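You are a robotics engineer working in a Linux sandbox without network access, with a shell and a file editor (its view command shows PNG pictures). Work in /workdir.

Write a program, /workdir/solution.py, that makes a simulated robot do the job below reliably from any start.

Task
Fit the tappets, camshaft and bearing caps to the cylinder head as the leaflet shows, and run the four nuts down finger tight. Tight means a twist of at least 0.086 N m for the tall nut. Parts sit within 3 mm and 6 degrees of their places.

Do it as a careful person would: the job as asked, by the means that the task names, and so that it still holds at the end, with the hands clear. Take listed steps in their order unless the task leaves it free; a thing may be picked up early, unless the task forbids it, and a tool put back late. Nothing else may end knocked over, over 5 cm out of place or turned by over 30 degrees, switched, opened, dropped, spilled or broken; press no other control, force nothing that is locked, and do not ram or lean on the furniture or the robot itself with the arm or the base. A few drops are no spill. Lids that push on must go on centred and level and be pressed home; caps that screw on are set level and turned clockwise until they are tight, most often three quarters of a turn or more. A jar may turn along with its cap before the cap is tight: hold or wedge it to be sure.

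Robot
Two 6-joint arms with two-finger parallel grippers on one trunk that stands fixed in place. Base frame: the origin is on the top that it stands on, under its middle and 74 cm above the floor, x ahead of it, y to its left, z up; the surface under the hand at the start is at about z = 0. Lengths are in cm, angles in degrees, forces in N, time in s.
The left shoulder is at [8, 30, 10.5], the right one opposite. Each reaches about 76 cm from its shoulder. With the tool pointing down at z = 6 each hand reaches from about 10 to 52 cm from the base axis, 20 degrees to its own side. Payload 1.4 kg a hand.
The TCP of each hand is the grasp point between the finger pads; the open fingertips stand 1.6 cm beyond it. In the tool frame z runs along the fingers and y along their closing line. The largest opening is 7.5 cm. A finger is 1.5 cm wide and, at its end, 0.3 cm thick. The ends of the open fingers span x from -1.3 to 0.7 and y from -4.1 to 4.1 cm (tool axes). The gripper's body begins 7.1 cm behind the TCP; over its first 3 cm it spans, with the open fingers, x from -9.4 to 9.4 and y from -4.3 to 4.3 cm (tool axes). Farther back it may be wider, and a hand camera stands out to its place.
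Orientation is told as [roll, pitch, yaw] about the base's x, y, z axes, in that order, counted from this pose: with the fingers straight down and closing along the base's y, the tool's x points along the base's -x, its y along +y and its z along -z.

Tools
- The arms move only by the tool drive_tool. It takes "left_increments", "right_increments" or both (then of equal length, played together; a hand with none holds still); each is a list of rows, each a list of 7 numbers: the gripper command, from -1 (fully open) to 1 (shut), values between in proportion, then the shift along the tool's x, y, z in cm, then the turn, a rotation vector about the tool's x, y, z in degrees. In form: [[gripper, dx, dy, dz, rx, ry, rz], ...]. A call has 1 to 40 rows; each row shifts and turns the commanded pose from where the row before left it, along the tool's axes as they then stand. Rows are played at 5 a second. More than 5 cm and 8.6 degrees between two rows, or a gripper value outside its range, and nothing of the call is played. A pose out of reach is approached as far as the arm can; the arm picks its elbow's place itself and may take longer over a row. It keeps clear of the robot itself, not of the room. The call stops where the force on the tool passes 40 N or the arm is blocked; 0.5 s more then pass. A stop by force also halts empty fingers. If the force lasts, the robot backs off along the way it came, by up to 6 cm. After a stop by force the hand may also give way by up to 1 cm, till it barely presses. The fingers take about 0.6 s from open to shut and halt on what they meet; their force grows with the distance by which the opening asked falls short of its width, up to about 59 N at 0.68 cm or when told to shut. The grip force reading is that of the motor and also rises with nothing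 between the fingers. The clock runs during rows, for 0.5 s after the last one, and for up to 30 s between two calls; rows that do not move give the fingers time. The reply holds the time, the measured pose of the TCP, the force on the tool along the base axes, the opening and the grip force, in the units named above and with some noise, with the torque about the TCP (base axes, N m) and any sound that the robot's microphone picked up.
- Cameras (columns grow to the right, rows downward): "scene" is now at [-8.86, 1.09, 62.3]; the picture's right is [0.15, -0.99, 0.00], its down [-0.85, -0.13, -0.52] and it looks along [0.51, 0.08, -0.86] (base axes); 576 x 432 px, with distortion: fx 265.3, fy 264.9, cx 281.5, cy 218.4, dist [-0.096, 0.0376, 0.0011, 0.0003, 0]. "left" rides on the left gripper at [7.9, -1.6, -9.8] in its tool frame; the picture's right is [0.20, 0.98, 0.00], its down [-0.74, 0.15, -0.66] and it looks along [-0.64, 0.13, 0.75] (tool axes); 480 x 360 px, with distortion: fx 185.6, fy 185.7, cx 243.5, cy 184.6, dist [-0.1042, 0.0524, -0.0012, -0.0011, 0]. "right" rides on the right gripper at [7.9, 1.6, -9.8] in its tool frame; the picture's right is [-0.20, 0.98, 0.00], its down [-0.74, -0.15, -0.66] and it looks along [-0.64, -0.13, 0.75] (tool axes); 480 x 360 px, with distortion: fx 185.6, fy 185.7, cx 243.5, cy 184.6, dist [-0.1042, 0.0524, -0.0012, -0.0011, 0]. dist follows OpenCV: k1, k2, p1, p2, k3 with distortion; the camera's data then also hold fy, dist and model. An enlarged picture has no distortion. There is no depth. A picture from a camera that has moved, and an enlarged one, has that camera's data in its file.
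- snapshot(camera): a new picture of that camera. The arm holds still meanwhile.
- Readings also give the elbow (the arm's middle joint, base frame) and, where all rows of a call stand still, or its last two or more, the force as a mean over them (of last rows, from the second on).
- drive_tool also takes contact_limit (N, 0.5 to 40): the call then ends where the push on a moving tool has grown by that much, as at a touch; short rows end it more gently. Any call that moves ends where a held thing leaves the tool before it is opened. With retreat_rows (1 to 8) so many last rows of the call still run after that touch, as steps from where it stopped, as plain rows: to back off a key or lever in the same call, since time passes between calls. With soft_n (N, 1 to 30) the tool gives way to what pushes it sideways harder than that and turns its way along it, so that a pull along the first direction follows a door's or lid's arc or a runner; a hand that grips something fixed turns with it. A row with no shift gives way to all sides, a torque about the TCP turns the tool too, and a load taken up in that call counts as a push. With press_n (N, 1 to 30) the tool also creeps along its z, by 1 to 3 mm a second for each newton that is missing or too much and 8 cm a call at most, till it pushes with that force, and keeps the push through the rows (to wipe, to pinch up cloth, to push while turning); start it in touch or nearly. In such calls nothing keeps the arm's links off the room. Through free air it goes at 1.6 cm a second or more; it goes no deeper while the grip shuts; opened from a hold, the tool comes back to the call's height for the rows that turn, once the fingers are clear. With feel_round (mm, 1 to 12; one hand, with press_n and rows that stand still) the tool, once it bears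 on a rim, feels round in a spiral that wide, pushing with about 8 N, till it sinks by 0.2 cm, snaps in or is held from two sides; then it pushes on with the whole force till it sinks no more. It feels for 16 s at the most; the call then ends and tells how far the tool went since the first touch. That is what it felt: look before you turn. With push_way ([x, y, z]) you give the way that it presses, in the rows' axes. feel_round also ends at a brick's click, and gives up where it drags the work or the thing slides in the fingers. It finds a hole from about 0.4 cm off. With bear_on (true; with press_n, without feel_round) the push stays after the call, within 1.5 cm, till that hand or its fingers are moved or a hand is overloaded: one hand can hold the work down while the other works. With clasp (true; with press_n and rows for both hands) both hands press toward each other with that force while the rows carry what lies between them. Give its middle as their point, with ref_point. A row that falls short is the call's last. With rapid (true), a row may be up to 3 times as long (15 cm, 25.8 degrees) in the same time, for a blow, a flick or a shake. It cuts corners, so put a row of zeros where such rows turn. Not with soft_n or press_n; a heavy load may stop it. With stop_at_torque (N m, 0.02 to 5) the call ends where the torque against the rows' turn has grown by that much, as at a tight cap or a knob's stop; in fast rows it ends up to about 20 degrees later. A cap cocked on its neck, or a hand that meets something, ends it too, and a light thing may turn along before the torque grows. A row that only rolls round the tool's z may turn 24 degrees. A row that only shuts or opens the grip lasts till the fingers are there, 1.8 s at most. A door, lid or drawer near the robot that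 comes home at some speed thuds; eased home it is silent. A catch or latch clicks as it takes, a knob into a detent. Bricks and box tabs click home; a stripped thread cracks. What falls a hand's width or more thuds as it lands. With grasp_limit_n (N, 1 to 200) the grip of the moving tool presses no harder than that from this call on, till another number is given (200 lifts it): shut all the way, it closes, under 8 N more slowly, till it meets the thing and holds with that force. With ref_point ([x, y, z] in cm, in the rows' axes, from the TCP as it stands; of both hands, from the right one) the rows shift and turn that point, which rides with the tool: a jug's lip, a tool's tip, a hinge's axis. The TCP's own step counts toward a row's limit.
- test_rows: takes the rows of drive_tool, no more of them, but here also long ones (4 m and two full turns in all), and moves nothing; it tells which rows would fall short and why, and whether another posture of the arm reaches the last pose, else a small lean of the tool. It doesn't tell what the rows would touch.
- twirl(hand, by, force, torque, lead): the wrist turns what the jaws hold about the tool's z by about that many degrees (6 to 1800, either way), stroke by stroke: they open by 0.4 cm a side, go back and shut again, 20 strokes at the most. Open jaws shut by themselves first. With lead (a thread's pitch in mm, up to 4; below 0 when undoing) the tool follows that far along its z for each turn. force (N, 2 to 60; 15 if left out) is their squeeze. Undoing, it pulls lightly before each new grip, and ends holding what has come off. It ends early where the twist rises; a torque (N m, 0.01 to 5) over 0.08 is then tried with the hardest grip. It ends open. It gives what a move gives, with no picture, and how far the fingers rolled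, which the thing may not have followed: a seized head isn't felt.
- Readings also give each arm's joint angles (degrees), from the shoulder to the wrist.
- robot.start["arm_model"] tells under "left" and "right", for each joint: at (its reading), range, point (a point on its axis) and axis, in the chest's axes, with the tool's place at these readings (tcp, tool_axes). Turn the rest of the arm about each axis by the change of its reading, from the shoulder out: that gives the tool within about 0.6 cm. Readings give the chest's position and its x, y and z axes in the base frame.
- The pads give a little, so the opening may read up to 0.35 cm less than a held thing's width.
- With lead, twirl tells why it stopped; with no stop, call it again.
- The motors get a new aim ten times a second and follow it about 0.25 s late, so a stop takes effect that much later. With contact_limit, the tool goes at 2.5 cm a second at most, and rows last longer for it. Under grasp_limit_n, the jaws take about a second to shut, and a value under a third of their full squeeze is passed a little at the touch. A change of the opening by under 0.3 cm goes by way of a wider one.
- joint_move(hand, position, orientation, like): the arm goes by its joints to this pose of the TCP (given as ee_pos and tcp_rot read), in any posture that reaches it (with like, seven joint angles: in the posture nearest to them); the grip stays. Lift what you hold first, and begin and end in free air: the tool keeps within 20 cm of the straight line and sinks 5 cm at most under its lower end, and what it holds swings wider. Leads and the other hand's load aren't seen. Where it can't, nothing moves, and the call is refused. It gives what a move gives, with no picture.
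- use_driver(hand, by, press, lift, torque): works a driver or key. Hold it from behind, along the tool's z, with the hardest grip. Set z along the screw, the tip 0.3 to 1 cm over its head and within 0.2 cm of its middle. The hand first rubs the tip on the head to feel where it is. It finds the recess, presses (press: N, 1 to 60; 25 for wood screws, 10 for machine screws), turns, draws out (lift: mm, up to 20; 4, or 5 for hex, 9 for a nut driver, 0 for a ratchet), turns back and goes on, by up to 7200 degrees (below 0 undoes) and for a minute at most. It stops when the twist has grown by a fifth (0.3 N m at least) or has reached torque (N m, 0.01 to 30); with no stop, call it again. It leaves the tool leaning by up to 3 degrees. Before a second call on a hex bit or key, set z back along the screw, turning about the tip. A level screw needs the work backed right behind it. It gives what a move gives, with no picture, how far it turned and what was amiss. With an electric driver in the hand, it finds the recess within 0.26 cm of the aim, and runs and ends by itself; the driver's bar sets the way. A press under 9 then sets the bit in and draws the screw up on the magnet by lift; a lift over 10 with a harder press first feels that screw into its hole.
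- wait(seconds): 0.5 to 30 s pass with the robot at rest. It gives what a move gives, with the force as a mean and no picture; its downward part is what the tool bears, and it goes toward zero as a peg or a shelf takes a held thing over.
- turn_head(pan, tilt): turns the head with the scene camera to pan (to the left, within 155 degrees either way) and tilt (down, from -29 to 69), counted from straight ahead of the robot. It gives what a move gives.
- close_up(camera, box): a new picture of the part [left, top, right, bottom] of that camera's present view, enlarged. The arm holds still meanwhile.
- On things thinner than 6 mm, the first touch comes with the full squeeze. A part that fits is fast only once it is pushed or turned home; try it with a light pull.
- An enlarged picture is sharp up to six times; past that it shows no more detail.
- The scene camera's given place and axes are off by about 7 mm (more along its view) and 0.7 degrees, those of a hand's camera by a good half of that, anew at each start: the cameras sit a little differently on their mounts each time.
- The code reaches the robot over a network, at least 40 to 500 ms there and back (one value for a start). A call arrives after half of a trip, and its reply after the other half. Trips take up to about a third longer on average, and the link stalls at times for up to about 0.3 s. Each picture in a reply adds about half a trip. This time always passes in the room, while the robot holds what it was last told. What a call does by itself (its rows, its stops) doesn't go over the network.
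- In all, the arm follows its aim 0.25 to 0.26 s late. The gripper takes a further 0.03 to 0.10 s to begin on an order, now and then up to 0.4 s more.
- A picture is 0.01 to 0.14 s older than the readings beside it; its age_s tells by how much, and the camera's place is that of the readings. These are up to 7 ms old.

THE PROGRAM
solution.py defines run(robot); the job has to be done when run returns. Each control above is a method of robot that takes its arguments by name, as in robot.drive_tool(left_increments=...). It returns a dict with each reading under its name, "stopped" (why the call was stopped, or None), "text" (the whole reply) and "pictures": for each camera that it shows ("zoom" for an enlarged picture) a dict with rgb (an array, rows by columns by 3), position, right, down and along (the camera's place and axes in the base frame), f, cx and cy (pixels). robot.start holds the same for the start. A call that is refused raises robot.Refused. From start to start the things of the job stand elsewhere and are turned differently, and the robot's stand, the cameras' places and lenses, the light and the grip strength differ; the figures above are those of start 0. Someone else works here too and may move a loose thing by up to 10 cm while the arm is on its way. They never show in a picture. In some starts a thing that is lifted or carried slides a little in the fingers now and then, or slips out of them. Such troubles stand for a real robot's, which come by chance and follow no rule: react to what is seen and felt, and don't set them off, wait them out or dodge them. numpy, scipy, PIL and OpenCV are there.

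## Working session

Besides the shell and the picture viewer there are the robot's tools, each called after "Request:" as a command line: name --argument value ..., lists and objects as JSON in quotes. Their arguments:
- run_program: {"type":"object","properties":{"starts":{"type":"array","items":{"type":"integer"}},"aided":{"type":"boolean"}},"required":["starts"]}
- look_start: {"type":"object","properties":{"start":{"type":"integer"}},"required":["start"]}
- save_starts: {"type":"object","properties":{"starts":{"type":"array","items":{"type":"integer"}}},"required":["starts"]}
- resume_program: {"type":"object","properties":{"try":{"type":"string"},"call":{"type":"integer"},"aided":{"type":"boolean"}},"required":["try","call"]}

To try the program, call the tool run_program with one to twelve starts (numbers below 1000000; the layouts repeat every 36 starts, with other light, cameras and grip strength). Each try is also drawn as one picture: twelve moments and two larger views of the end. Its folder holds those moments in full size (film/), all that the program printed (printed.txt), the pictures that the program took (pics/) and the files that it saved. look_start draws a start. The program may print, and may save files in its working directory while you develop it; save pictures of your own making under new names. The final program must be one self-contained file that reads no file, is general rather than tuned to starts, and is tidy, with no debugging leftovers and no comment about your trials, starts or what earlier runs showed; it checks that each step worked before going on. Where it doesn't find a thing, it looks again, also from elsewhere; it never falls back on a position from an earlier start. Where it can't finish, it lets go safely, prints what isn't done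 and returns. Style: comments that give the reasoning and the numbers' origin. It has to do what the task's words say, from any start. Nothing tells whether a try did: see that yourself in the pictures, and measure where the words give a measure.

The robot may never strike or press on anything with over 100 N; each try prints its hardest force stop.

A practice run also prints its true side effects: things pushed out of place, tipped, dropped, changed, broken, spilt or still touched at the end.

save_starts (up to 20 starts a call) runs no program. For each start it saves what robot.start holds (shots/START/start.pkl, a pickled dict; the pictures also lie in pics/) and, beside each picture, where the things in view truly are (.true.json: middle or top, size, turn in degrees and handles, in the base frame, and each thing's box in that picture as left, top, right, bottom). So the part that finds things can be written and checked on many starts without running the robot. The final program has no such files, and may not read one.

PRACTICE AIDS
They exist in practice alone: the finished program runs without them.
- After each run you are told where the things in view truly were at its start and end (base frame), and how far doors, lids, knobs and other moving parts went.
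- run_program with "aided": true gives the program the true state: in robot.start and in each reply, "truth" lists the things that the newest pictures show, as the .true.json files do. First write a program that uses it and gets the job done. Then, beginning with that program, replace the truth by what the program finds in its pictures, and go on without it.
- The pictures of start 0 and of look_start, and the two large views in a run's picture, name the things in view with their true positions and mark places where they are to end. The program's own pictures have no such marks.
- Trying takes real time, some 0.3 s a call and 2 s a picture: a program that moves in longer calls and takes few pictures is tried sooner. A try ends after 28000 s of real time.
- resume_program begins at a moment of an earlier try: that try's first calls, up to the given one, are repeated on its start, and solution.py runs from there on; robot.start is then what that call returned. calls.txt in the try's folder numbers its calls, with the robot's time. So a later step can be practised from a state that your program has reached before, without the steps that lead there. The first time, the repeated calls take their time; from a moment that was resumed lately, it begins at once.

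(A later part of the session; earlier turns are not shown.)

```bash
cd /workdir && cat src/a_geom.py src/d_chain.py src/e_arm.py
```

```text
import copy
import itertools

import cv2
import numpy as np
from scipy.optimize import linear_sum_assignment
from scipy.spatial import ConvexHull
from scipy.spatial.transform import Rotation

X, Y, Z = np.eye(3)


# ---------------------------------------------------------------- poses (4 x 4, cm)

def unit(v):
    v = np.asarray(v, float)
    return v / np.maximum(np.linalg.norm(v, axis=-1, keepdims=True), 1e-12)


def turn(vector):
    """Rotation matrix of a rotation vector in radians."""
    return cv2.Rodrigues(np.asarray(vector, float))[0]


def turn_of(R):
    return Rotation.from_matrix(R).as_rotvec()


def about(axis, degrees):
    return turn(unit(axis) * np.radians(degrees))


def pose(p=(0, 0, 0), R=None):
    T = np.eye(4)
    T[:3, 3] = p
    if R is not None:
        T[:3, :3] = R
    return T


def flat_pose(x, y, z, yaw):
    return pose((x, y, z), about(Z, yaw))


def up(T, height):
    return pose(height * Z) @ T


def inv(T):
    return pose(-T[:3, :3].T @ T[:3, 3], T[:3, :3].T)


def apply(T, points):
    return np.asarray(points, float) @ T[:3, :3].T + T[:3, 3]


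def nudge(T, d):
    """T shifted by d[:3] and turned by d[3:], both in its own axes."""
    return T @ pose(d[:3], turn(d[3:]))


def gap(A, B):
    """The nudge that takes A to B."""
    D = inv(A) @ B
    return np.r_[D[:3, 3], turn_of(D[:3, :3])]


def angle_between(a, b):
    return float(np.degrees(np.arccos(np.clip(unit(a) @ unit(b), -1, 1))))


def yaw_of(v):
    return float(np.degrees(np.arctan2(v[1], v[0])))


def wrap(angle, period=360.0):
    return (angle + period / 2) % period - period / 2


def prior_of(shift, degrees):
    """Information matrix of a pose known to so many cm and degrees (each one number or three)."""
    sd = np.r_[np.ones(3) * shift, np.ones(3) * np.radians(degrees)]
    return np.diag(1 / sd ** 2)


def adjoint(T):
    """Takes a nudge in the axes of T to the same nudge in the axes that T is given in."""
    A = np.zeros((6, 6))
    A[:3, :3] = A[3:, 3:] = T[:3, :3]
    A[:3, 3:] = np.cross(T[:3, 3], T[:3, :3].T).T
    return A


def prior_at(T, shift, degrees, point=(0, 0, 0)):
    """A prior for nudges of T, told for one of the model's points and in the axes that T is given in."""
    A = adjoint(pose(-T[:3, :3] @ point, T[:3, :3]))
    return A.T @ prior_of(shift, degrees) @ A


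# ---------------------------------------------------------------- convex solids

class Solid:
    """A convex body as the planes that bound it; it hides edges and stands in the hand's way."""

    def __init__(self, corners, planes=None):
        self.corners = np.asarray(corners, float)
        if planes is None:
            planes = np.unique(np.round(ConvexHull(self.corners).equations, 4), axis=0)
        self.planes = planes
        self.middle = self.corners.mean(0)
        self.radius = np.linalg.norm(self.corners - self.middle, axis=1).max()

    def moved(self, T):
        normals = self.planes[:, :3] @ T[:3, :3].T
        return Solid(apply(T, self.corners), np.c_[normals, self.planes[:, 3] - normals @ T[:3, 3]])

    def distance(self, points):
        """Lower bound of the distance of points, below 0 inside."""
        return (points @ self.planes[:, :3].T + self.planes[:, 3]).max(-1)

    def hides(self, eye, points, grow=0.0):
        """Which of the points lie behind the solid, seen from the eye."""
        rate = (points - eye) @ self.planes[:, :3].T
        room = grow - (self.planes[:, :3] @ eye + self.planes[:, 3])
        t = room / np.where(np.abs(rate) < 1e-9, 1e-9, rate)
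        enter = np.where(rate < -1e-9, t, -np.inf).max(1)
        leave = np.where(rate >= -1e-9, t, np.inf).min(1)
        return (enter < leave) & (enter < 1) & (leave > 0)


def box(xs, ys, zs):
    return Solid(list(itertools.product(xs, ys, zs)))


def ring_points(centre, radius, n, axis=Z, phase=0.0):
    u = X if abs(axis[0]) < 0.5 else Y
    a = phase + np.arange(n) * 2 * np.pi / n
    return np.asarray(centre, float) + radius * (np.outer(np.cos(a), u) + np.outer(np.sin(a), np.cross(axis, u)))


def drum(a, b, radius, n=16):
    axis = unit(np.subtract(b, a))
    return Solid(np.r_[ring_points(a, radius, n, axis), ring_points(b, radius, n, axis)])


def moved(solids, T):
    return [s.moved(T) for s in solids]


def corners_of(solids):
    return np.concatenate([s.corners for s in solids])


def in_sight(eye, points, solids, grow=0.0):
    seen = np.ones(len(points), bool)
    for solid in solids:
        seen[seen] = ~solid.hides(eye, points[seen], grow)
    return seen


# ---------------------------------------------------------------- kinematics

REAL_JOINTS = [0, 1, 3, 4, 5, 6]  # the third of the seven readings has no axis


def spin(axis, degrees):
    """Rotation matrices about axis 0, 1 or 2 for an array of angles."""
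    a = np.radians(degrees)
    R = np.zeros(np.shape(a) + (3, 3))
    i, j = (axis + 1) % 3, (axis + 2) % 3
    R[..., axis, axis] = 1
    R[..., i, i] = R[..., j, j] = np.cos(a)
    R[..., j, i] = np.sin(a)
    R[..., i, j] = -np.sin(a)
    return R


def poses(p, R):
    T = np.zeros(np.broadcast_shapes(p.shape[:-1], R.shape[:-2]) + (4, 4))
    T[..., :3, :3], T[..., :3, 3], T[..., 3, 3] = R, p, 1
    return T


class Chain:
    """One arm: a turntable, three hinges in one upright plane, a sideways hinge and a roll.

    The lengths come from the robot's own arm model. All methods take arrays of postures or poses.
    One arm's readings count some joints the other way round; here both count alike.
    """

    def __init__(self, start, side):
        model = start["arm_model"][side]
        at, points, axes, limits = (np.array(model[key], float)[REAL_JOINTS]
                                    for key in ("at", "point", "axis", "range"))
        points += start["chest position"]
        tool_axes = np.array(model["tool_axes"], float)
        sense = np.sign([axes[0, 2], 1, 1, 1, axes[4] @ tool_axes[0], axes[5] @ tool_axes[2]])
        middle = np.array([0, 0, 0, 0, 90, 0])
        at = middle + sense * (at - middle)
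        self.limits = np.sort(middle + sense * (limits.T - middle), axis=0).T
        self.base = np.r_[points[0, :2], 0]
        shoulder, elbow, wrist, side_hinge = (points[1:5] - self.base) @ spin(2, at[0])
        self.shoulder = shoulder * [1, 0, 1]
        self.upper, self.fore = np.linalg.norm(elbow - shoulder), np.linalg.norm(wrist - elbow)
        self.bend = at[1] + at[2] - yaw_of((wrist - elbow)[[2, 0]])
        self.neck = (side_hinge - wrist) @ spin(1, at[1:4].sum())[:, 2]
        self.reach = np.zeros(3)
        bare = self.tool(at)
        self.reach = (np.add(model["tcp"], start["chest position"]) - bare[:3, 3]) @ bare[:3, :3]

    def frame(self, q):
        """Shoulder, elbow, wrist hinge and wrist centre, and the tool's axes."""
        q = np.asarray(q, float)
        table = spin(2, q[..., 0])
        upper = q[..., 1]
        neck = upper + q[..., 2] + q[..., 3]
        joints = [self.base + table @ self.shoulder]
        for length, tilt in ((self.upper, upper), (self.fore, upper + q[..., 2] - self.bend), (self.neck, neck)):
            joints.append(joints[-1] + length * (table @ spin(1, tilt))[..., 2])
        R = table @ spin(1, neck - 180) @ TOOL_DOWN @ spin(0, q[..., 4] - 90) @ spin(2, q[..., 5])
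        return np.stack(joints, -2), R

    def tool(self, q):
        joints, R = self.frame(q)
        return poses(joints[..., 3, :] + R @ self.reach, R)

    def solve(self, T):
        """The elbow-up posture for tool poses; not a number where the arm is too short."""
        R = T[..., :3, :3]
        centre = T[..., :3, 3] - R @ self.reach - self.base
        table = np.degrees(np.arctan2(centre[..., 1], centre[..., 0]))
        R = spin(2, -table) @ R
        neck = np.degrees(np.arctan2(R[..., 0, 2], R[..., 2, 2])) % 360
        R = TOOL_DOWN @ spin(1, 180 - neck) @ R
        sideways = 90 + np.degrees(np.arctan2(-R[..., 1, 2], R[..., 2, 2]))
        roll = np.degrees(np.arctan2(-R[..., 0, 1], R[..., 0, 0]))
        out = np.hypot(centre[..., 0], centre[..., 1]) - self.shoulder[0] - self.neck * np.sin(np.radians(neck))
        up = centre[..., 2] - self.shoulder[2] - self.neck * np.cos(np.radians(neck))
        with np.errstate(invalid="ignore"):
            knee = np.arccos((out ** 2 + up ** 2 - self.upper ** 2 - self.fore ** 2) / (2 * self.upper * self.fore))
        upper = np.degrees(np.arctan2(out, up)
                           - np.arctan2(self.fore * np.sin(knee), self.upper + self.fore * np.cos(knee)))
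        elbow = np.degrees(knee) + self.bend
        return np.stack([table, upper, elbow, neck - upper - elbow, sideways, roll], -1)

    def room(self, q):
        """Degrees left to the nearest joint limit."""
        return np.nan_to_num(np.minimum(q - self.limits[:, 0], self.limits[:, 1] - q).min(-1), nan=-99)

    def jacobian(self, q):
        """Shift (cm) and turn (rad) of the tool in base axes for a radian of each joint, 6 x 6."""
        joints, R = self.frame(q)
        hinge = spin(2, q[0])[:, 1]
        axes = np.array([Z, hinge, hinge, hinge, (R @ spin(2, -q[5]))[:, 0], R[:, 2]])
        points = np.array([self.base, *joints, joints[3]])
        return np.r_[np.cross(axes, joints[3] + R @ self.reach - points).T, axes.T]


def read_pose(reply, side):
    R = Rotation.from_euler("xyz", reply[side + "_tcp_rot"], degrees=True).as_matrix() @ TOOL_DOWN
    return pose(reply[side + "_ee_pos"], R)


# ---------------------------------------------------------------- the arm: its bulk and its motion

class Trouble(Exception):
    """A step did not work out; whoever catches it looks again and tries anew."""


def finger_balls():
    """Balls (x, y, z, radius) that fill one finger, y counted from its inner face."""
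    balls, z = [], FINGER_TIP - 0.15
    while z > FINGER[-1, 0]:
        back, thick = (np.interp(-z, -FINGER[:, 0], FINGER[:, i]) for i in (1, 2))
        r, step = thick / 2, max(0.4, 0.55 * thick)
        xs = np.linspace(back + r, FINGER_FRONT - r, 2 + int((FINGER_FRONT - back - thick) / step))
        balls += [(x, r, z, r) for x in xs]
        z -= step
    return np.array(balls)


FINGER_BALLS = finger_balls()
# The gripper's plate and motor, and the camera on its stalk, from the robot's description.
HAND_BALLS = np.array([(x, y, -8.7, 2.0) for x in (-7.6, -5.3, -3, -0.7) for y in (-2.6, 0, 2.6)]
                      + [(-4.4, 0, z, 3.4) for z in (-11.5, -14, -16.6)]
                      + [(x, 0, -12, 1.8) for x in (0.5, 3, 5.5)])
CAMERA_RADIUS, LINK_RADIUS = 2.4, 3.8


def balls_of(model, step=0.45):
    """Points (x, y, z, 0) spread over the edges of a model's solids."""
    points = []
    for solid in model.solids:
        for face in ConvexHull(solid.corners).simplices:
            for a, b in itertools.combinations(solid.corners[face], 2):
                points += list(np.linspace(a, b, 2 + int(np.linalg.norm(b - a) / step)))
    points = np.array(points)
    points = points[np.unique(np.floor(points / step), axis=0, return_index=True)[1]]
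    return np.c_[points, np.zeros(len(points))]


def clearance(centres, radii, solids, floor=0.0, enough=3.0):
    """For each row of balls the least gap to the solids and the level `floor`, counted up to `enough`."""
    flat = centres.reshape(-1, 3)
    gaps = np.minimum(centres[..., 2] - radii - floor, enough).ravel()
    radii = np.broadcast_to(radii, centres.shape[:-1]).ravel()
    rise = flat[:, 2] - radii - enough
    order = np.argsort(rise)
    for solid in solids:
        low, high = solid.corners.min(0), solid.corners.max(0)
        near = order[:np.searchsorted(rise, high[2], sorter=order)]
        for axis in (1, 0):
            near = near[np.abs(flat[near, axis] - (low[axis] + high[axis]) / 2)
                        < (high[axis] - low[axis]) / 2 + radii[near] + enough]
        if len(near):
            outside = np.linalg.norm(np.maximum(np.maximum(low - flat[near], flat[near] - high), 0), axis=1)
            inside = solid.distance(flat[near])
            gaps[near] = np.minimum(gaps[near], np.where(outside > 0, np.maximum(outside, inside), inside) - radii[near])
    return gaps.reshape(centres.shape[:-1]).min(-1)


def line_of(a, b, step=1.5):
    """Postures from a to b, without a, about `step` cm apart at the hand."""
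    n = 1 + int(np.abs((b - a) * LEVERS).sum() / step)
    return np.linspace(a, b, n + 1)[1:]


def drawn_back(T, distance):
    """Tool poses moved as nearly upward as they can be without a finger brushing what lies between the two."""
    way = unit(Z - T[..., 2:3, 1] * T[..., :3, 1])
    return poses(T[..., :3, 3] + distance * way, T[..., :3, :3])


LEVERS = np.radians([40, 35, 30, 22, 17, 10])  # cm that the hand's far parts move for a degree of each joint
FRICTION = np.array([0.22, 0.62, 0.5, 0.3, 0.38, 0.35])  # degrees by which each joint trails its command
PLAY = np.array([0.135, 0, 0, 0, 0.035, 0.04])  # degrees by which a link trails its motor; weight holds the others
STIFFNESS = np.array([80, 80, 80, 10, 10, 10]) * 100 * np.pi / 180  # N cm for a degree off the command
WIDEST = 7.5


class Arm:
    """One arm. Postures are in motor degrees; tool poses are true ones, as far as the calibration knows."""

    def __init__(self, robot, side):
        self.robot, self.side = robot, side
        self.chain = Chain(robot.start, side)
        self.q = self.first_q = self.chain.solve(read_pose(robot.start, side))
        self.play = np.zeros(6)
        self.note(robot.start)
        self.aim = self.q.copy()  # the commanded posture, which the robot keeps but does not tell
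        self.asked, self.left_over = WIDEST, np.eye(4)
        self.told_mount = inv(read_pose(robot.start, side)) @ View(robot.start["pictures"][side]).read
        self.mount = self.told_mount
        self.errors = np.zeros(13)  # six joint offsets, the give of four joints under the hand's weight, a shift
        self.load = None  # the balls of a held thing, in the tool's axes
        self.weight, self.weight_at = 0.0, np.zeros(3)

    def note_pose(self, T):
        q = self.chain.solve(T)
        self.q, self.play = q, np.clip(self.play - (q - self.q), -PLAY, PLAY)

    def note(self, reply):
        self.note_pose(read_pose(reply, self.side))
        self.opening = reply[self.side + "_opening"]
        self.force = np.array(reply[self.side + "_contact_force"])
        self.moment = np.array(reply[self.side + "_moment"])

    def bent(self, q, errors=None):
        """The true joint angles at motor angles q."""
        errors = self.errors if errors is None else errors
        joints, R = self.chain.frame(q)
        hand = joints[..., 3, :] + 6 * R[..., 2]
        hinge = spin(2, q[..., 0])[..., 1]
        axes = np.stack([hinge, hinge, hinge, (R @ spin(2, -q[..., 5]))[..., 0]], -2)
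        levers = (np.cross(hand[..., None, :] - joints, -Z) * axes).sum(-1)
        true = q + errors[:6]
        true[..., 1:5] += errors[6:10] * levers
        return true

    def tool(self, q=None, errors=None):
        errors = self.errors if errors is None else errors
        return pose(errors[10:]) @ self.chain.tool(self.bent(self.q + self.play if q is None else q, errors))

    def posture(self, T):
        q = true = self.chain.solve(pose(-self.errors[10:]) @ T)
        for _ in range(2):
            q = true - (self.bent(q) - q)
        return q

    def balls(self, q, opening, load=None):
        """Centres (postures x balls x 3) and radii of the balls that fill the hand, and centres along the arm."""
        fingers = [FINGER_BALLS * [1, s, 1, 1] + [0, s * opening / 2, 0, 0] for s in (-1, 1)]
        own = np.concatenate(fingers + [HAND_BALLS, [np.r_[self.mount[:3, 3], CAMERA_RADIUS]]]
                             + ([] if load is None else [load]))
        joints, R = self.chain.frame(self.bent(np.atleast_2d(q)))
        joints += self.errors[10:]
        hand = joints[:, 3:] + (own[:, :3] + self.chain.reach) @ R.transpose(0, 2, 1)
        links = [np.linspace(joints[:, i], joints[:, i + 1], n, axis=1) for i, n in ((0, 6), (1, 7), (2, 2))]
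        return hand, own[:, 3], np.concatenate(links, 1)

    def gaps(self, q, solids, opening=None, load=None, tips=0.0):
        """For each posture the least gap to the solids and the mat, and from the hand to its own arm.

        The fingertips and the load are credited with `tips` cm above the mat, where they are meant to come near it.
        """
        hand, radii, links = self.balls(q, self.opening if opening is None else opening, load)
        floor = np.where(radii < 0.4, -tips, 0.0)
        own = [self.chain.base + z * Z for z in (2, 6, 10)]
        own = np.concatenate([np.broadcast_to(own, (len(links), 3, 3)), links[:, :5]], 1)
        apart = np.linalg.norm(hand[:, ::2, None] - own[:, None], axis=-1).min(-1) - radii[::2]
        return np.minimum.reduce([clearance(hand, radii, solids, floor), clearance(links[:, 2:], LINK_RADIUS, solids),
                                  apart.min(-1) - LINK_RADIUS - 2.5])

    def solids(self, q=None):
        """This arm as others have to see it."""
        q = self.q if q is None else q
        joints = self.chain.frame(self.bent(q))[0] + self.errors[10:]
        T = self.tool(q)
        links = [drum(a - 4 * unit(b - a), b + 4 * unit(b - a), 4.8, 8) for a, b in zip(joints, joints[1:])]
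        hand = [box((-9.4, 1), (-6.5, 6.5), (-19, -5)), drum(self.mount[:3, 3] + X, (0, 0, -12), 2.6, 8)]
        foot = drum(self.chain.base, self.chain.base + 13 * Z, 5.5, 8)
        return [foot] + links + moved(hand + Fingers(self.opening).screens, T)

    def give(self, q, force, point=(0, 0, 0)):
        """Degrees by which the command must lead q for a point of the tool to bear with that force (N)."""
        arm = self.chain.tool(q)[:3, :3] @ np.asarray(point, float)
        return self.chain.jacobian(q).T @ np.r_[force, np.cross(arm, force)] / STIFFNESS

    def command(self, q):
        """The command that holds the arm at q with its load."""
        return q + self.give(q, self.weight * Z, self.weight_at) if self.weight else q

    def rows(self, postures, openings):
        """The rows through postures, and what their rounding leaves over. The robot counts in hundredths, and
        rows add up, so each row makes good the rounding of the one before."""
        tools, scale = self.chain.tool(np.array(postures)), np.r_[1, 1, 1, np.degrees([1, 1, 1])]
        T, rows = tools[0] @ self.left_over, []
        for target, opening in zip(tools[1:], openings):
            row = (gap(T, target) * scale).round(2)
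            T = nudge(T, row / scale)
            rows.append([float(1 - 2 * opening / WIDEST), *row.tolist()])
        return rows, inv(tools[-1]) @ T

    def allows(self, postures, opening):
        """Whether the robot's own guard against touching itself lets the arm go through these postures."""
        path = np.r_[np.linspace(self.aim, postures[0], 7), postures[1:]]
        reply = self.robot.test_rows(**{self.side + "_increments": self.rows(path, [opening] * len(path))[0]})
        return f"{len(path) - 1} (row" not in reply["text"]

    def drive(self, aims, openings=None, step=3.0, **options):
        """Play commanded postures, in rows of at most `step` cm. Tells whether the robot stopped early."""
        path, asked = [self.aim], []
        for i, aim in enumerate(aims):
            aim = np.clip(aim, self.chain.limits[:, 0] + 0.2, self.chain.limits[:, 1] - 0.2)
            self.asked = self.asked if openings is None else openings[i]
            for n in itertools.count(1):
                part = np.linspace(path[-1], aim, n + 1)
                T = self.chain.tool(part)
                d = np.array([gap(a, b) for a, b in zip(T, T[1:])])
                if np.linalg.norm(d[:, :3], axis=1).max() < step and np.linalg.norm(d[:, 3:], axis=1).max() < np.radians(8.4):
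                    break
            path += list(part[1:])
            asked += [self.asked] * n
        rows, self.left_over = self.rows(path, asked)
        for first in range(0, len(rows), 40):
            chunk = rows[first:first + 40]
            reply = self.robot.drive_tool(**{self.side + "_increments": chunk}, **options)
            self.note(reply)
            self.aim = path[first + len(chunk)]
            if reply["stopped"] or "out of reach" in reply["text"]:
                slipped = self.load is not None and "left the tool" in reply["text"]
                self.weight *= not slipped
                self.aim = self.command(self.q)  # after a stop the command lies about where the tool is
                if slipped:
                    raise Trouble("a part slipped out of the fingers")
                return True
        return False

    def glide(self, postures, step=3.0, **options):
        """Move along postures; each joint's command leads by its friction, so that it arrives."""
        aims, before = [], self.q + self.play
        lead = np.clip(self.aim - self.command(before), -FRICTION, FRICTION)
        for q in postures:
            moves = np.abs(q - before) > 0.12
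            lead = np.where(moves, (FRICTION + PLAY) * np.sign(q - before), 0.7 * lead)
            aims.append(self.command(q) + lead)
            before = np.where(moves, q, before)
        return self.drive(aims, step=step, **options)

    def straight(self, T, step=1.5, **options):
        """Move the tool in a straight line to T."""
        start = self.tool()
        d = gap(start, T)
        n = 1 + int(max(np.linalg.norm(d[:3]) / step, np.degrees(np.linalg.norm(d[3:])) / 6))
        postures = self.posture(np.array([nudge(start, d * (i + 1) / n) for i in range(n)]))
        if np.isnan(postures).any():
            raise Trouble("a straight move leaves the arm's reach")
        return self.glide(postures, step=2 * step, **options)

    def settle(self, T, tolerance=0.06, tries=4):
        """Come to rest at T in free air. A dying shake frees each joint from its friction."""
        q = self.posture(T)
        if np.isnan(q).any():
            raise Trouble("a pose is out of the arm's reach")
        for _ in range(tries):
            rest = self.command(q)
            self.drive([rest + (-1) ** i * FRICTION * (2 - 0.17 * i) for i in range(8)] + [rest])
            # The arm now stands at its command, so a difference is an error in what we hold the command to be.
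            off, self.play = self.q - q, np.zeros(6)
            self.aim = self.aim + np.where(np.abs(off) > FRICTION, 0.9, 0.4) * off
            miss = self.tool()[:3, 3] - T[:3, 3]
            if np.linalg.norm(miss * [1, 1, 0.4]) < tolerance:
                break

    def land(self, T, tolerance=0.06, tries=5):
        """Come down onto T. The joints stop short by their friction, but by the same each time that they come
        from the same side: so back off and come again, with the miss taken off."""
        q = self.posture(T)
        back = self.posture(up(T, 0.7)) - q
        if np.isnan(back).any():
            raise Trouble("a pose is out of the arm's reach")
        back = np.where(back < 0, -1, 1) * np.maximum(np.abs(back), 0.5)
        lead = -np.sign(back) * (FRICTION + PLAY)
        for _ in range(tries):
            rest = self.command(q)
            self.drive([rest + back - lead] * 2 + [rest + back / 2 + lead, rest + lead, rest + lead])
            lead -= 0.5 * (self.q + self.play - q)
            if np.linalg.norm((self.tool() - T)[:3, 3] * [1, 1, 0.15]) < tolerance:
                break

    def push(self, start, end, step=0.4, **options):
        """Go on as far as from one tool pose to the other, the command keeping its present lead."""
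        d = gap(start, end)
        n = 1 + int(max(np.linalg.norm(d[:3]) / step, np.degrees(np.linalg.norm(d[3:])) / 6))
        postures = self.posture(np.array([nudge(start, d * i / n) for i in range(n + 1)]))
        if np.isnan(postures).any():
            raise Trouble("a straight move leaves the arm's reach")
        return self.drive(self.aim + postures[1:] - postures[0], **options)

    def lower(self, T):
        """Push down to the height of T. Where friction or a rim holds the tool back, the command goes on by up to
        7 mm, which is about 6 N. Tells how far above T the tool has stayed."""
        for most in (np.inf, 0.35, 0.35):
            above = self.tool()[2, 3] - T[2, 3]
            if above > 0.15:
                self.push(up(T, above), up(T, above - min(above, most)), 0.3)
        return self.tool()[2, 3] - T[2, 3]

    def grip(self, opening, rows=4, **options):
        self.drive([self.aim] * rows, [opening] * rows, **options)

    def unload(self):
        """Leave the load's weight to what it rests on, or the hand would spring up as it opens."""
        if self.weight:
            bearing = self.command(self.q) - self.q
            self.weight = 0.0
            self.drive(np.linspace(self.aim, self.aim - bearing, 5))

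    def route(self, goal, solids, margin=1.5):
        """Corner postures of a free way to the goal, or None. Near its ends it may be as tight as they are."""
        start, rng = self.q, np.random.default_rng(0)
        ends = self.gaps(np.array([start, goal]), solids, load=self.load)

        def free(corners):
            q = np.concatenate([line_of(a, b) for a, b in zip([start] + corners, corners)])
            far = [np.abs((q - end) * LEVERS).sum(1) for end in (start, goal)]
            need = np.minimum(margin, np.minimum(ends[0] + 0.1 * far[0], ends[1] + 0.1 * far[1]) - 0.25)
            return all((self.gaps(q[i::3], solids, load=self.load) >= need[i::3]).all() for i in range(min(3, len(q))))

        if free([goal]):
            return [goal]
        # Detours: two postures along the way, raised at the shoulder and otherwise varied.
        for spread in (0.5, 1.0, 2.0):
            share = np.sort(rng.choice([0, 0, 0.3, 0.5, 0.7, 1, 1], (150, 2)), axis=1)[..., None]
            change = rng.normal(0, spread, (150, 1, 6)) * [3, 6, 10, 12, 6, 12] - [0, 12 * spread, 0, 0, 0, 0]
            vias = start + share * (goal - start) + change + rng.normal(0, 3 * spread, (150, 2, 6))
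            vias = np.clip(vias, self.chain.limits[:, 0] + 4, self.chain.limits[:, 1] - 4)
            vias = vias[self.gaps(vias.reshape(-1, 6), solids, load=self.load).reshape(-1, 2).min(1) > margin]
            ways = [[a, b, goal] for a, b in vias]
            ways.sort(key=lambda way: np.linalg.norm(np.diff([start] + way, axis=0) * LEVERS, axis=1).sum())
            for way in ways:
                if free(way):
                    return way
        return None

    def travel(self, goal, solids, margin=1.5, step=3.5):
        way = None if np.isnan(goal).any() else self.route(goal, solids, margin)
        if way is None:
            raise Trouble(f"no free way for the {self.side} arm")
        if self.glide(way, step):
            raise Trouble(f"the {self.side} arm was stopped on its way")
```

```bash
cd /workdir && cat src/g_cell.py src/i_plan.py
```

```text
# ---------------------------------------------------------------- the work cell: what stands where

SIDES = {"left": 1, "right": -1}
# The camera's pole with its foot, and the plates that the arms stand on.
STAND = [drum((0, 0, 0), (0, 0, 5), 5.3, 12), drum((0, 0, 0), (-8, 0, 36), 2.6, 8)]
STAND += [box((1.5, 9.1), (y - 10.2, y + 10.2), (0, 0.8)) for y in (-30, 30)]
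# Until the parts are found, any spot of the mat may hold one, the camshaft's sprocket being the tallest.
ANY_PART = [box((-20, 80), (-80, 80), (0, 5.5))]


def on_plane(view, pixels, z):
    """Where the rays through the pixels meet the level z, and which of them go down at all."""
    rays = view.ray(pixels) @ view.pose[:3, :3].T
    down = rays[..., 2] < -0.05
    return view.pose[:3, 3] + rays * ((z - view.pose[2, 3]) / np.minimum(rays[..., 2], -0.05))[..., None], down


def grid_of(view):
    return np.stack(np.meshgrid(np.arange(view.size[0]), np.arange(view.size[1])), -1)


def head_in(view, model):
    """The head in a view from the pole, found by the two red ends of its plate."""
    r, g, b = np.log(view.soft(0.6) + 12).transpose(2, 0, 1)
    red = cv2.dilate(((r - g > 0.35) & (g - b < 0.3)).astype(np.uint8), np.ones((2, 2)))
    ends = [(x, y, 0.6) for x in np.arange(-5.5, 6) for y in (-14.3, -13.3, 15.9, 16.9)]
    beside = [(x, y, 0.6) for x in np.arange(-5.5, 6) for y in (-18, -6, 8, 20.5)]
    places = np.array([(x, y, 0) for x in np.arange(5, 55.0) for y in np.arange(-35, 36.0)])
    ranked = []
    for yaw in range(0, 180, 5):
        pixels = view.pixel(apply(inv(view.pose), places[:, None] + np.r_[ends, beside] @ about(Z, yaw).T))
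        u, v = np.clip(np.rint(pixels).astype(int), 0, view.size - 1).transpose(2, 0, 1)
        hits = red[v, u].reshape(len(places), 2, -1, 4).mean(2)
        # Each end counts by its root, so that two half hidden ends beat one patch of something red.
        score = np.sqrt(hits[:, 0, :2].mean(1)) + np.sqrt(hits[:, 0, 2:].mean(1)) - 2 * hits[:, 1].mean(1)
        ranked.append((score.max(), yaw, places[score.argmax()]))
    guesses = [inv(view.pose) @ pose(place, about(Z, yaw)) @ T for _, yaw, place in sorted(ranked, key=lambda r: -r[0])[:5]
               for T in (np.eye(4), flat_pose(0, 2.5, 0, 180))]
    return search(view, model, guesses, prior_of((3, 3, 1), (1, 1, 6)), 4.0, tries=6)


def levelled(T):
    """The nearest pose that stands upright on the mat."""
    return flat_pose(T[0, 3], T[1, 3], 0, yaw_of(T[:3, 0]))


def tool_poses(arm, points, lean, side, roll):
    """Tool poses at the points: the tip leans outward and sideways, and the tool is rolled about itself."""
    bearing = np.degrees(np.arctan2(*(points - arm.chain.base)[:, 1::-1].T))
    return poses(points, spin(2, bearing) @ spin(1, -lean) @ TOOL_DOWN @ spin(0, side) @ spin(2, roll))


def parked(arm, bearing=20.0):
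    """The arm folded up over its own corner, turned outward by the bearing."""
    return np.array([SIDES[arm.side] * bearing, -25, 115, 65, 90, 0])


class Part:
    """A loose part: lying at `rests`, or held by `arm` at `held` in the tool's axes."""

    def __init__(self, model, rests, sure=0.0, askew=False):
        self.model, self.rests = model, rests
        self.sure = sure  # by how much its fits so far, added up, have beaten those of it turned over
        self.handled = False
        self.arm = self.held = None
        self.place = None  # its place on the head, once it is fitted there
        self.askew = askew  # it has fallen onto something and may lean any way
        self.threaded = self.snug = self.tight = False  # of a nut: it has run down some, met the cap, and been checked

    @property
    def pose(self):
        return self.arm.tool() @ self.held if self.arm else self.rests

    @property
    def middle(self):
        return apply(self.pose, self.model.middle)

    def solids(self):
        return moved(self.model.solids, self.pose)


class Cell:
    """The robot and everything it knows of the table."""

    def __init__(self, robot):
        self.robot = robot
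        self.arms = {side: Arm(robot, side) for side in SIDES}
        self.eyes = {side: Eye(robot, side, arm) for side, arm in self.arms.items()}
        self.eyes["scene"] = Eye(robot, "scene")
        self.head_model, self.leaflet_model = Head(), Leaflet()
        self.calibration = self.leaflet = self.mat = None
        self.parts = []
        self.unknown = ANY_PART
        self.rng = np.random.default_rng(1)

    @property
    def head(self):
        return self.calibration.head

    def fixtures(self):
        solids = list(STAND)
        if self.calibration:
            solids += moved(self.head_model.bulk + rest_solids(), self.head)
        if self.leaflet is not None:
            solids += moved(self.leaflet_model.solids, self.leaflet)
        if self.mat is not None:  # a wall stands along the mat's far edge
            far = min(apply(inv(self.head), self.mat.corners)[:, 0].max(), 47.0) - 1
            solids.append(box((far, far + 10), (-120, 120), (0, 120)).moved(self.head))
        return solids

    def other(self, arm):
        return next(other for other in self.arms.values() if other is not arm)

    def obstacles(self, arm, but=None, others=None):
        """All that is in an arm's way; `others` is a posture that the other arm will have by then."""
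        loose = [s for part in self.parts if part is not but and not part.arm for s in part.solids()]
        return self.fixtures() + loose + self.unknown + self.other(arm).solids(others)

    def park(self, arm, bearing=20.0):
        goal = parked(arm, bearing)
        if np.abs(arm.q - goal).max() > 3:
            arm.travel(goal, self.obstacles(arm), 2.5)

    def aim_scene(self, pan, tilt=60.0):
        self.robot.turn_head(pan=float(pan), tilt=float(tilt))
        return self.eyes["scene"].snapshot()

    def find_head(self):
        eye = self.eyes["scene"]
        for pan in (0, 30, -30, 60, -60):
            view = self.aim_scene(pan)
            fit = head_in(view, self.head_model)
            if fit.score < 0.55:
                continue
            rough = view.pose @ fit.T
            view = eye.zoom(apply(rough, self.head_model.plate.corners), 5.0)
            guesses = [inv(view.pose) @ rough @ T for T in (np.eye(4), flat_pose(0, 2.5, 0, 180))]
            fit = search(view, self.head_model, guesses, prior_of(2, 2), 2.0)
            if fit.score > 0.6:
                self.calibration = Calibration(self.eyes, levelled(view.pose @ fit.T))
                self.calibration.add(view, fit)
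                self.calibration.solve()
                return
        raise Trouble("the cylinder head is not to be seen")

    def sight_fingers(self, arm):
        """Pin the hand camera's place against the open fingers."""
        model = Fingers(arm.opening)
        tips = [(x, s * model.half, z) for s in (-1, 1) for x, z in ((0.6, 1.5), (-2.7, -1), (0.6, -4))]
        view = self.eyes[arm.side].zoom(apply(arm.tool(), tips), 1.5)
        T = inv(arm.mount)
        reach = 1.2 * view.f / np.linalg.norm(T[:3, 3])
        starts = [swung(view, T, shift) for _, shift in best_shifts(view, model, T, reach, count=2)]
        fit = max((fit_edges(view, model, start, prior_of(0.4, 0.4), 12, (), T) for start in starts + [T]),
                  key=lambda fit: fit.score)
        if fit.score > 0.6:
            self.calibration.add(view, fit, of_head=False)
        return fit

    def screens(self, view, but=None):
        """What may hide a thing from a view, in its camera's axes."""
        solids = [s for part in self.parts if part is not but for s in part.solids()]
        solids += moved(rest_solids() + self.head_model.solids * (but is not self.head_model), self.head)
        return moved(solids, inv(view.pose)) + view.fingers

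    def sight_head(self, arm, near=None, unsure=False):
        """Fit the head in a hand's camera, note the sighting, and give the head's pose as this arm has it."""
        eye = self.eyes[arm.side]
        if near is None:
            view = eye.zoom(apply(self.head, self.head_model.edges(10 * Z).arrays()[0]), 1.0, 0.7 if unsure else 0.5)
        else:
            view = eye.zoom(near, 7.0, 0.5)
        T, screens = inv(view.pose) @ self.head, self.screens(view, self.head_model)
        middle = apply(inv(T), view.ray(view.size / 2) * np.linalg.norm(apply(T, 7 * Z)) * 0.9)
        if unsure:  # the roll joint has the largest error
            guesses = [inv(arm.mount) @ pose(R=about(Z, roll)) @ arm.mount @ T for roll in (0, -3, 3, -6, 6)]
            fit = search(view, self.head_model, guesses, prior_of(2, 4), 4.0, screens, point=middle)
        else:
            # Fitted parts may hide most of it; the calibration then has to make up for what does not show.
            point = middle if near is None else apply(inv(self.head), near)
            prior = prior_of(0.7, 1.5) if near is None else prior_at(T, 0.15, 0.5, point)
            fit = search(view, self.head_model, [T], prior, 1.0 if near is None else 0.5, screens, 2, point)
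        self.shown(view, self.head_model, fit, screens)  # dev
        if fit.score < 0.6 or fit.count < (100 if near is None else 20):
            return None
        self.calibration.add(view, fit)
        return view.pose @ fit.T

    def calibrate(self, arm, count=6):
        """Look at the head from postures that differ as much as they can, at first from well away."""
        self.sight_fingers(arm)
        n, rng, eye = 1500, self.rng, self.eyes[arm.side]
        points = apply(self.head, rng.uniform((-18, -22, 4), (8, 22, 22), (n, 3)))
        q = arm.posture(tool_poses(arm, points, rng.uniform(-5, 40, n), rng.normal(0, 10, n), rng.uniform(-100, 100, n)))
        q = q[arm.chain.room(q) > 3]
        marks = apply(self.head, [(x, y, 8) for x in (-4, 4) for y in (-11, -6, 0, 6, 13)])
        cameras = arm.tool(q) @ arm.mount
        facing = np.array([np.mean(np.abs(eye.pixels(marks, C)[0] / eye.size - (0.5, 0.35)).max(1) < 0.27) for C in cameras])
        q = q[(facing > 0.55) & (cameras[:, 2, 3] > 17)]
        done = []
        for _ in range(2 * count):
            solids = self.obstacles(arm)
            margin = 2.9 if len(done) < 2 else 2.0
            unlike = np.min([np.linalg.norm((q - p) / [20, 15, 20, 15, 10, 50], axis=1) for p in done], axis=0) \
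                if done else arm.tool(q)[:, 2, 3]
            unlike[arm.gaps(q, solids) < margin] = -1
            if len(done) == count or unlike.max() < 0:
                break
            goal, q = q[unlike.argmax()], np.delete(q, unlike.argmax(), 0)
            if arm.route(goal, solids, margin) is None:
                continue
            arm.travel(goal, solids, margin)
            if self.sight_head(arm, unsure=len(done) < 4) is not None:
                done.append(goal)
                self.calibration.solve()
        if len(done) < 3:
            raise Trouble(f"the {arm.side} camera does not make out the head")


# ---------------------------------------------------------------- planning which hand takes what where

RISE = 4.0  # a hand comes down onto a part and leaves it straight, over this height
MOVE = 3.0  # the cost of setting a part down and taking it up again, against 0.2 to 1.5 for an awkward posture
WIDE, NARROW = 1.6, 0.8  # by how much the fingers open beyond a part: with room to spare, and without


def reach_costs(arm, tools):
    """What tool poses cost by how near the joints come to their limits; endless where the arm can't get.

    Near full stretch the joints' friction moves the tool the most, so that costs too, and so does a low hand.
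    """
    q = arm.posture(np.array([tools, up(tools, RISE), drawn_back(tools, RISE)]))
    room = arm.chain.room(q).min(0)
    stretch = np.clip(70 - q[0, ..., 2], 0, None) / 50
    low = np.clip(np.degrees(np.arccos(np.clip(-tools[..., 2, 2], -1, 1))) - 30, 0, None) / 20
    return np.where(room > 2, 3 / np.maximum(room, 2) + np.abs(q[0, ..., 5]) / 150 + stretch + low, np.inf)


def room_costs(arm, tools, opening, solids, slack=0.0):
    """What tool poses cost by how near the hand comes to other things on its way down and up."""
    costs, slanting = np.zeros(len(tools)), np.abs(tools[:, 2, 1]) > 0.05
    for way, height in [(up, 0), *itertools.product((up, drawn_back), (RISE / 4, RISE / 2, RISE))]:
        for some in np.array_split(np.flatnonzero((costs < np.inf) & (slanting | (way is up))), 1 + len(tools) // 300):
            if len(some):
                gaps = arm.gaps(arm.posture(way(tools[some], height)), solids, opening, tips=0.8) + slack
                costs[some] = np.maximum(costs[some], np.where(gaps > 0.1, 0.15 / np.clip(gaps, 0.1, 1), np.inf))
    return costs


class Move:
    """An arm takes a part with the tool at `grasp` in the part's axes, which is about `hold` in those axes after
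    their `turn`. It is brought to `end`, which is goal number `goal` or, if that is None, a stop on the way."""

    def __init__(self, cost, arm, grasp, turn, hold, opening, end, goal):
        self.cost, self.arm, self.grasp, self.turn, self.hold = cost, arm, grasp, turn, hold
        self.opening, self.end, self.goal = opening, end, goal


class Planner(Finder):
    """Chooses holds, and stops on the mat where one hold or one arm can't do the whole way."""

    def __init__(self, robot):
        super().__init__(robot)
        self.setbacks = 0  # of the step in hand; each makes the choice more random, so that it doesn't repeat itself

    def slots(self, part, count, lies):
        """Random free spots on the mat that the pole's camera sees: the part's poses there, and which lie each has."""
        model, n, rng = part.model, 6 * count, self.rng
        spots, kinds = rng.uniform((8, -45, 0), (50, 45, 0), (n, 3)), rng.integers(len(lies), size=n)
        slots = np.array([lying(model, lies[kind], rng.uniform(0, 360), spot) for spot, kind in zip(spots, kinds)])
        balls = balls_of(model, 1.5)[:, :3] @ slots[:, :3, :3].transpose(0, 2, 1) + slots[:, None, :3, 3]
        solids = self.fixtures() + [s for other in self.parts if other is not part for s in other.solids()]
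        solids += [s for arm in self.arms.values() for s in arm.solids(parked(arm))]
        free = (clearance(balls, 0.0, solids, -9) > 2.5) & (self.mat.distance(balls).max(1) < -8)
        free &= in_sight(self.eyes["scene"].where()[:3, 3], spots + Z, solids)
        return slots[free][:count], kinds[free][:count]

    def skews(self, part, count):
        """Poses a little off the part's own, for a tight spot: a light part gives way as the fingers close on it."""
        if part.model is self.camshaft:
            return [part.pose]
        middle = part.middle
        turns = self.rng.uniform(-1, 1, (count, 3)) * np.radians([13, 13, 4 if part.model is self.cap else 18])
        return [pose(middle + self.rng.uniform(0, 0.3) * Z, turn(t)) @ pose(-middle) @ part.pose for t in turns]

    def allowed(self, arm, tool, opening):
        """Close to the robot's own feet, ask it whether it would go there, and a little nearer still."""
        feet = np.array([np.zeros(3)] + [other.chain.base for other in self.arms.values()]) - tool[:3, 3]
        toward = feet[np.linalg.norm(feet, axis=1).argmin()]
        if np.linalg.norm(toward) > 24:
            return True
        nearer = pose(0.3 * unit(toward)) @ tool
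        return arm.allows(arm.posture(np.array([drawn_back(tool, RISE), nearer])), opening)

    def plan(self, part, grips, goals, slots=(), skews=(), extra=0.0):
        """The first move of the cheapest way to any goal, or None; `extra` is what each goal costs in itself.

        Reach is quickly reckoned for all stations; room is slow to check, so only for those on the best way so far.
        """
        arms = list(self.arms.values())
        stations = np.array([part.pose, *skews, *goals, *slots])[:, None] @ grips.turns
        first = 1 + len(skews)
        tools = stations[:, None] @ grips.holds[:, None]
        costs = np.array([reach_costs(arm, tools) for arm in arms]) + grips.efforts[:, None] / 2  # arm, station, hold, turn
        costs += self.rng.uniform(0, 0.5 * self.setbacks, costs.shape)
        costs[:, 1:first] += 0.5
        solids = [self.obstacles(arm, part) for arm in arms]
        openings = [grips.width + (NARROW if self.on_head(T) or (skews and i < first) else WIDE)
                    for i, T in enumerate(stations[:, 0])]
        ends = np.full(len(stations), np.inf)
        ends[first:first + len(goals)] = extra
        checked = set()
        while True:
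            best, value = costs.min(-1), ends
            for _ in range(4):
                arrivals = (best + value[:, None])[:, first:]
                ways = best + arrivals.min(1)[:, None] + MOVE
                value = np.where(ends < np.inf, ends, ways.min((0, 2)))
            moves, here = [], value[:first].argmin()
            cost = value[here]
            if cost == np.inf:
                return None
            while ends[here] == np.inf:
                a, hold = np.unravel_index(ways[:, here].argmin(), ways[:, here].shape)
                moves.append((a, hold, here, first + arrivals[a, :, hold].argmin()))
                here = moves[-1][3]
            new = {(a, station) for a, _, *both in moves for station in both} - checked
            if not new:
                a, hold, i, j = moves[0]
                start, end = ((k, hold, costs[a, k, hold].argmin()) for k in (i, j))
                barred = [at for at in (start, end) if not self.allowed(arms[a], tools[at], openings[at[0]])]
                if not barred:
                    return Move(cost, arms[a], inv(part.pose) @ tools[start], grips.turns[start[2]], grips.holds[hold],
                                openings[i], stations[j, end[2]], j - first if ends[j] < np.inf else None)
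                costs[a][barred[0]] = np.inf
            for a, i in new:
                near = np.isfinite(costs[a, i])
                costs[a, i, near] += room_costs(arms[a], tools[i, near], openings[i], solids[a])
            checked |= new

    def upright(self, part):
        return part.model is self.camshaft or angle_between(part.pose[:3, 2], Z) < 25

    def plan_with_stops(self, part, goal):
        for count, skews in ((1, []), (2, self.skews(part, 40))):
            slots = self.slots(part, count * (200 if part.model is self.camshaft else 40), part.model.waits)[0]
            move = self.plan(part, part.model.grips, [goal], slots, skews)
            if move:
                return move
        return None

    def plan_righting(self, part):
        """A move toward standing a toppled part on the mat, and how it will lie after that move."""
        for skews, (grips, ends, waits) in itertools.product(([], self.skews(part, 25)), part.model.righting(part.pose)):
            goals, kinds = self.slots(part, 120, [release for release, _ in ends])
            tilts = np.array([angle_between(release[2, :3] * np.sign(release[2] @ lie[2]), lie[2, :3]) for release, lie in ends])
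            move = self.plan(part, grips, goals, self.slots(part, 50, waits)[0], skews, tilts[kinds] / 15)
            if move and move.goal is None:
                return move, move.end
            if move:
                release, lie = ends[kinds[move.goal]]
                yaw = yaw_of((goals[move.goal] @ inv(release))[:3, 0])
                return move, lying(part.model, lie, yaw, apply(move.end, part.model.middle))
        return None, None
```

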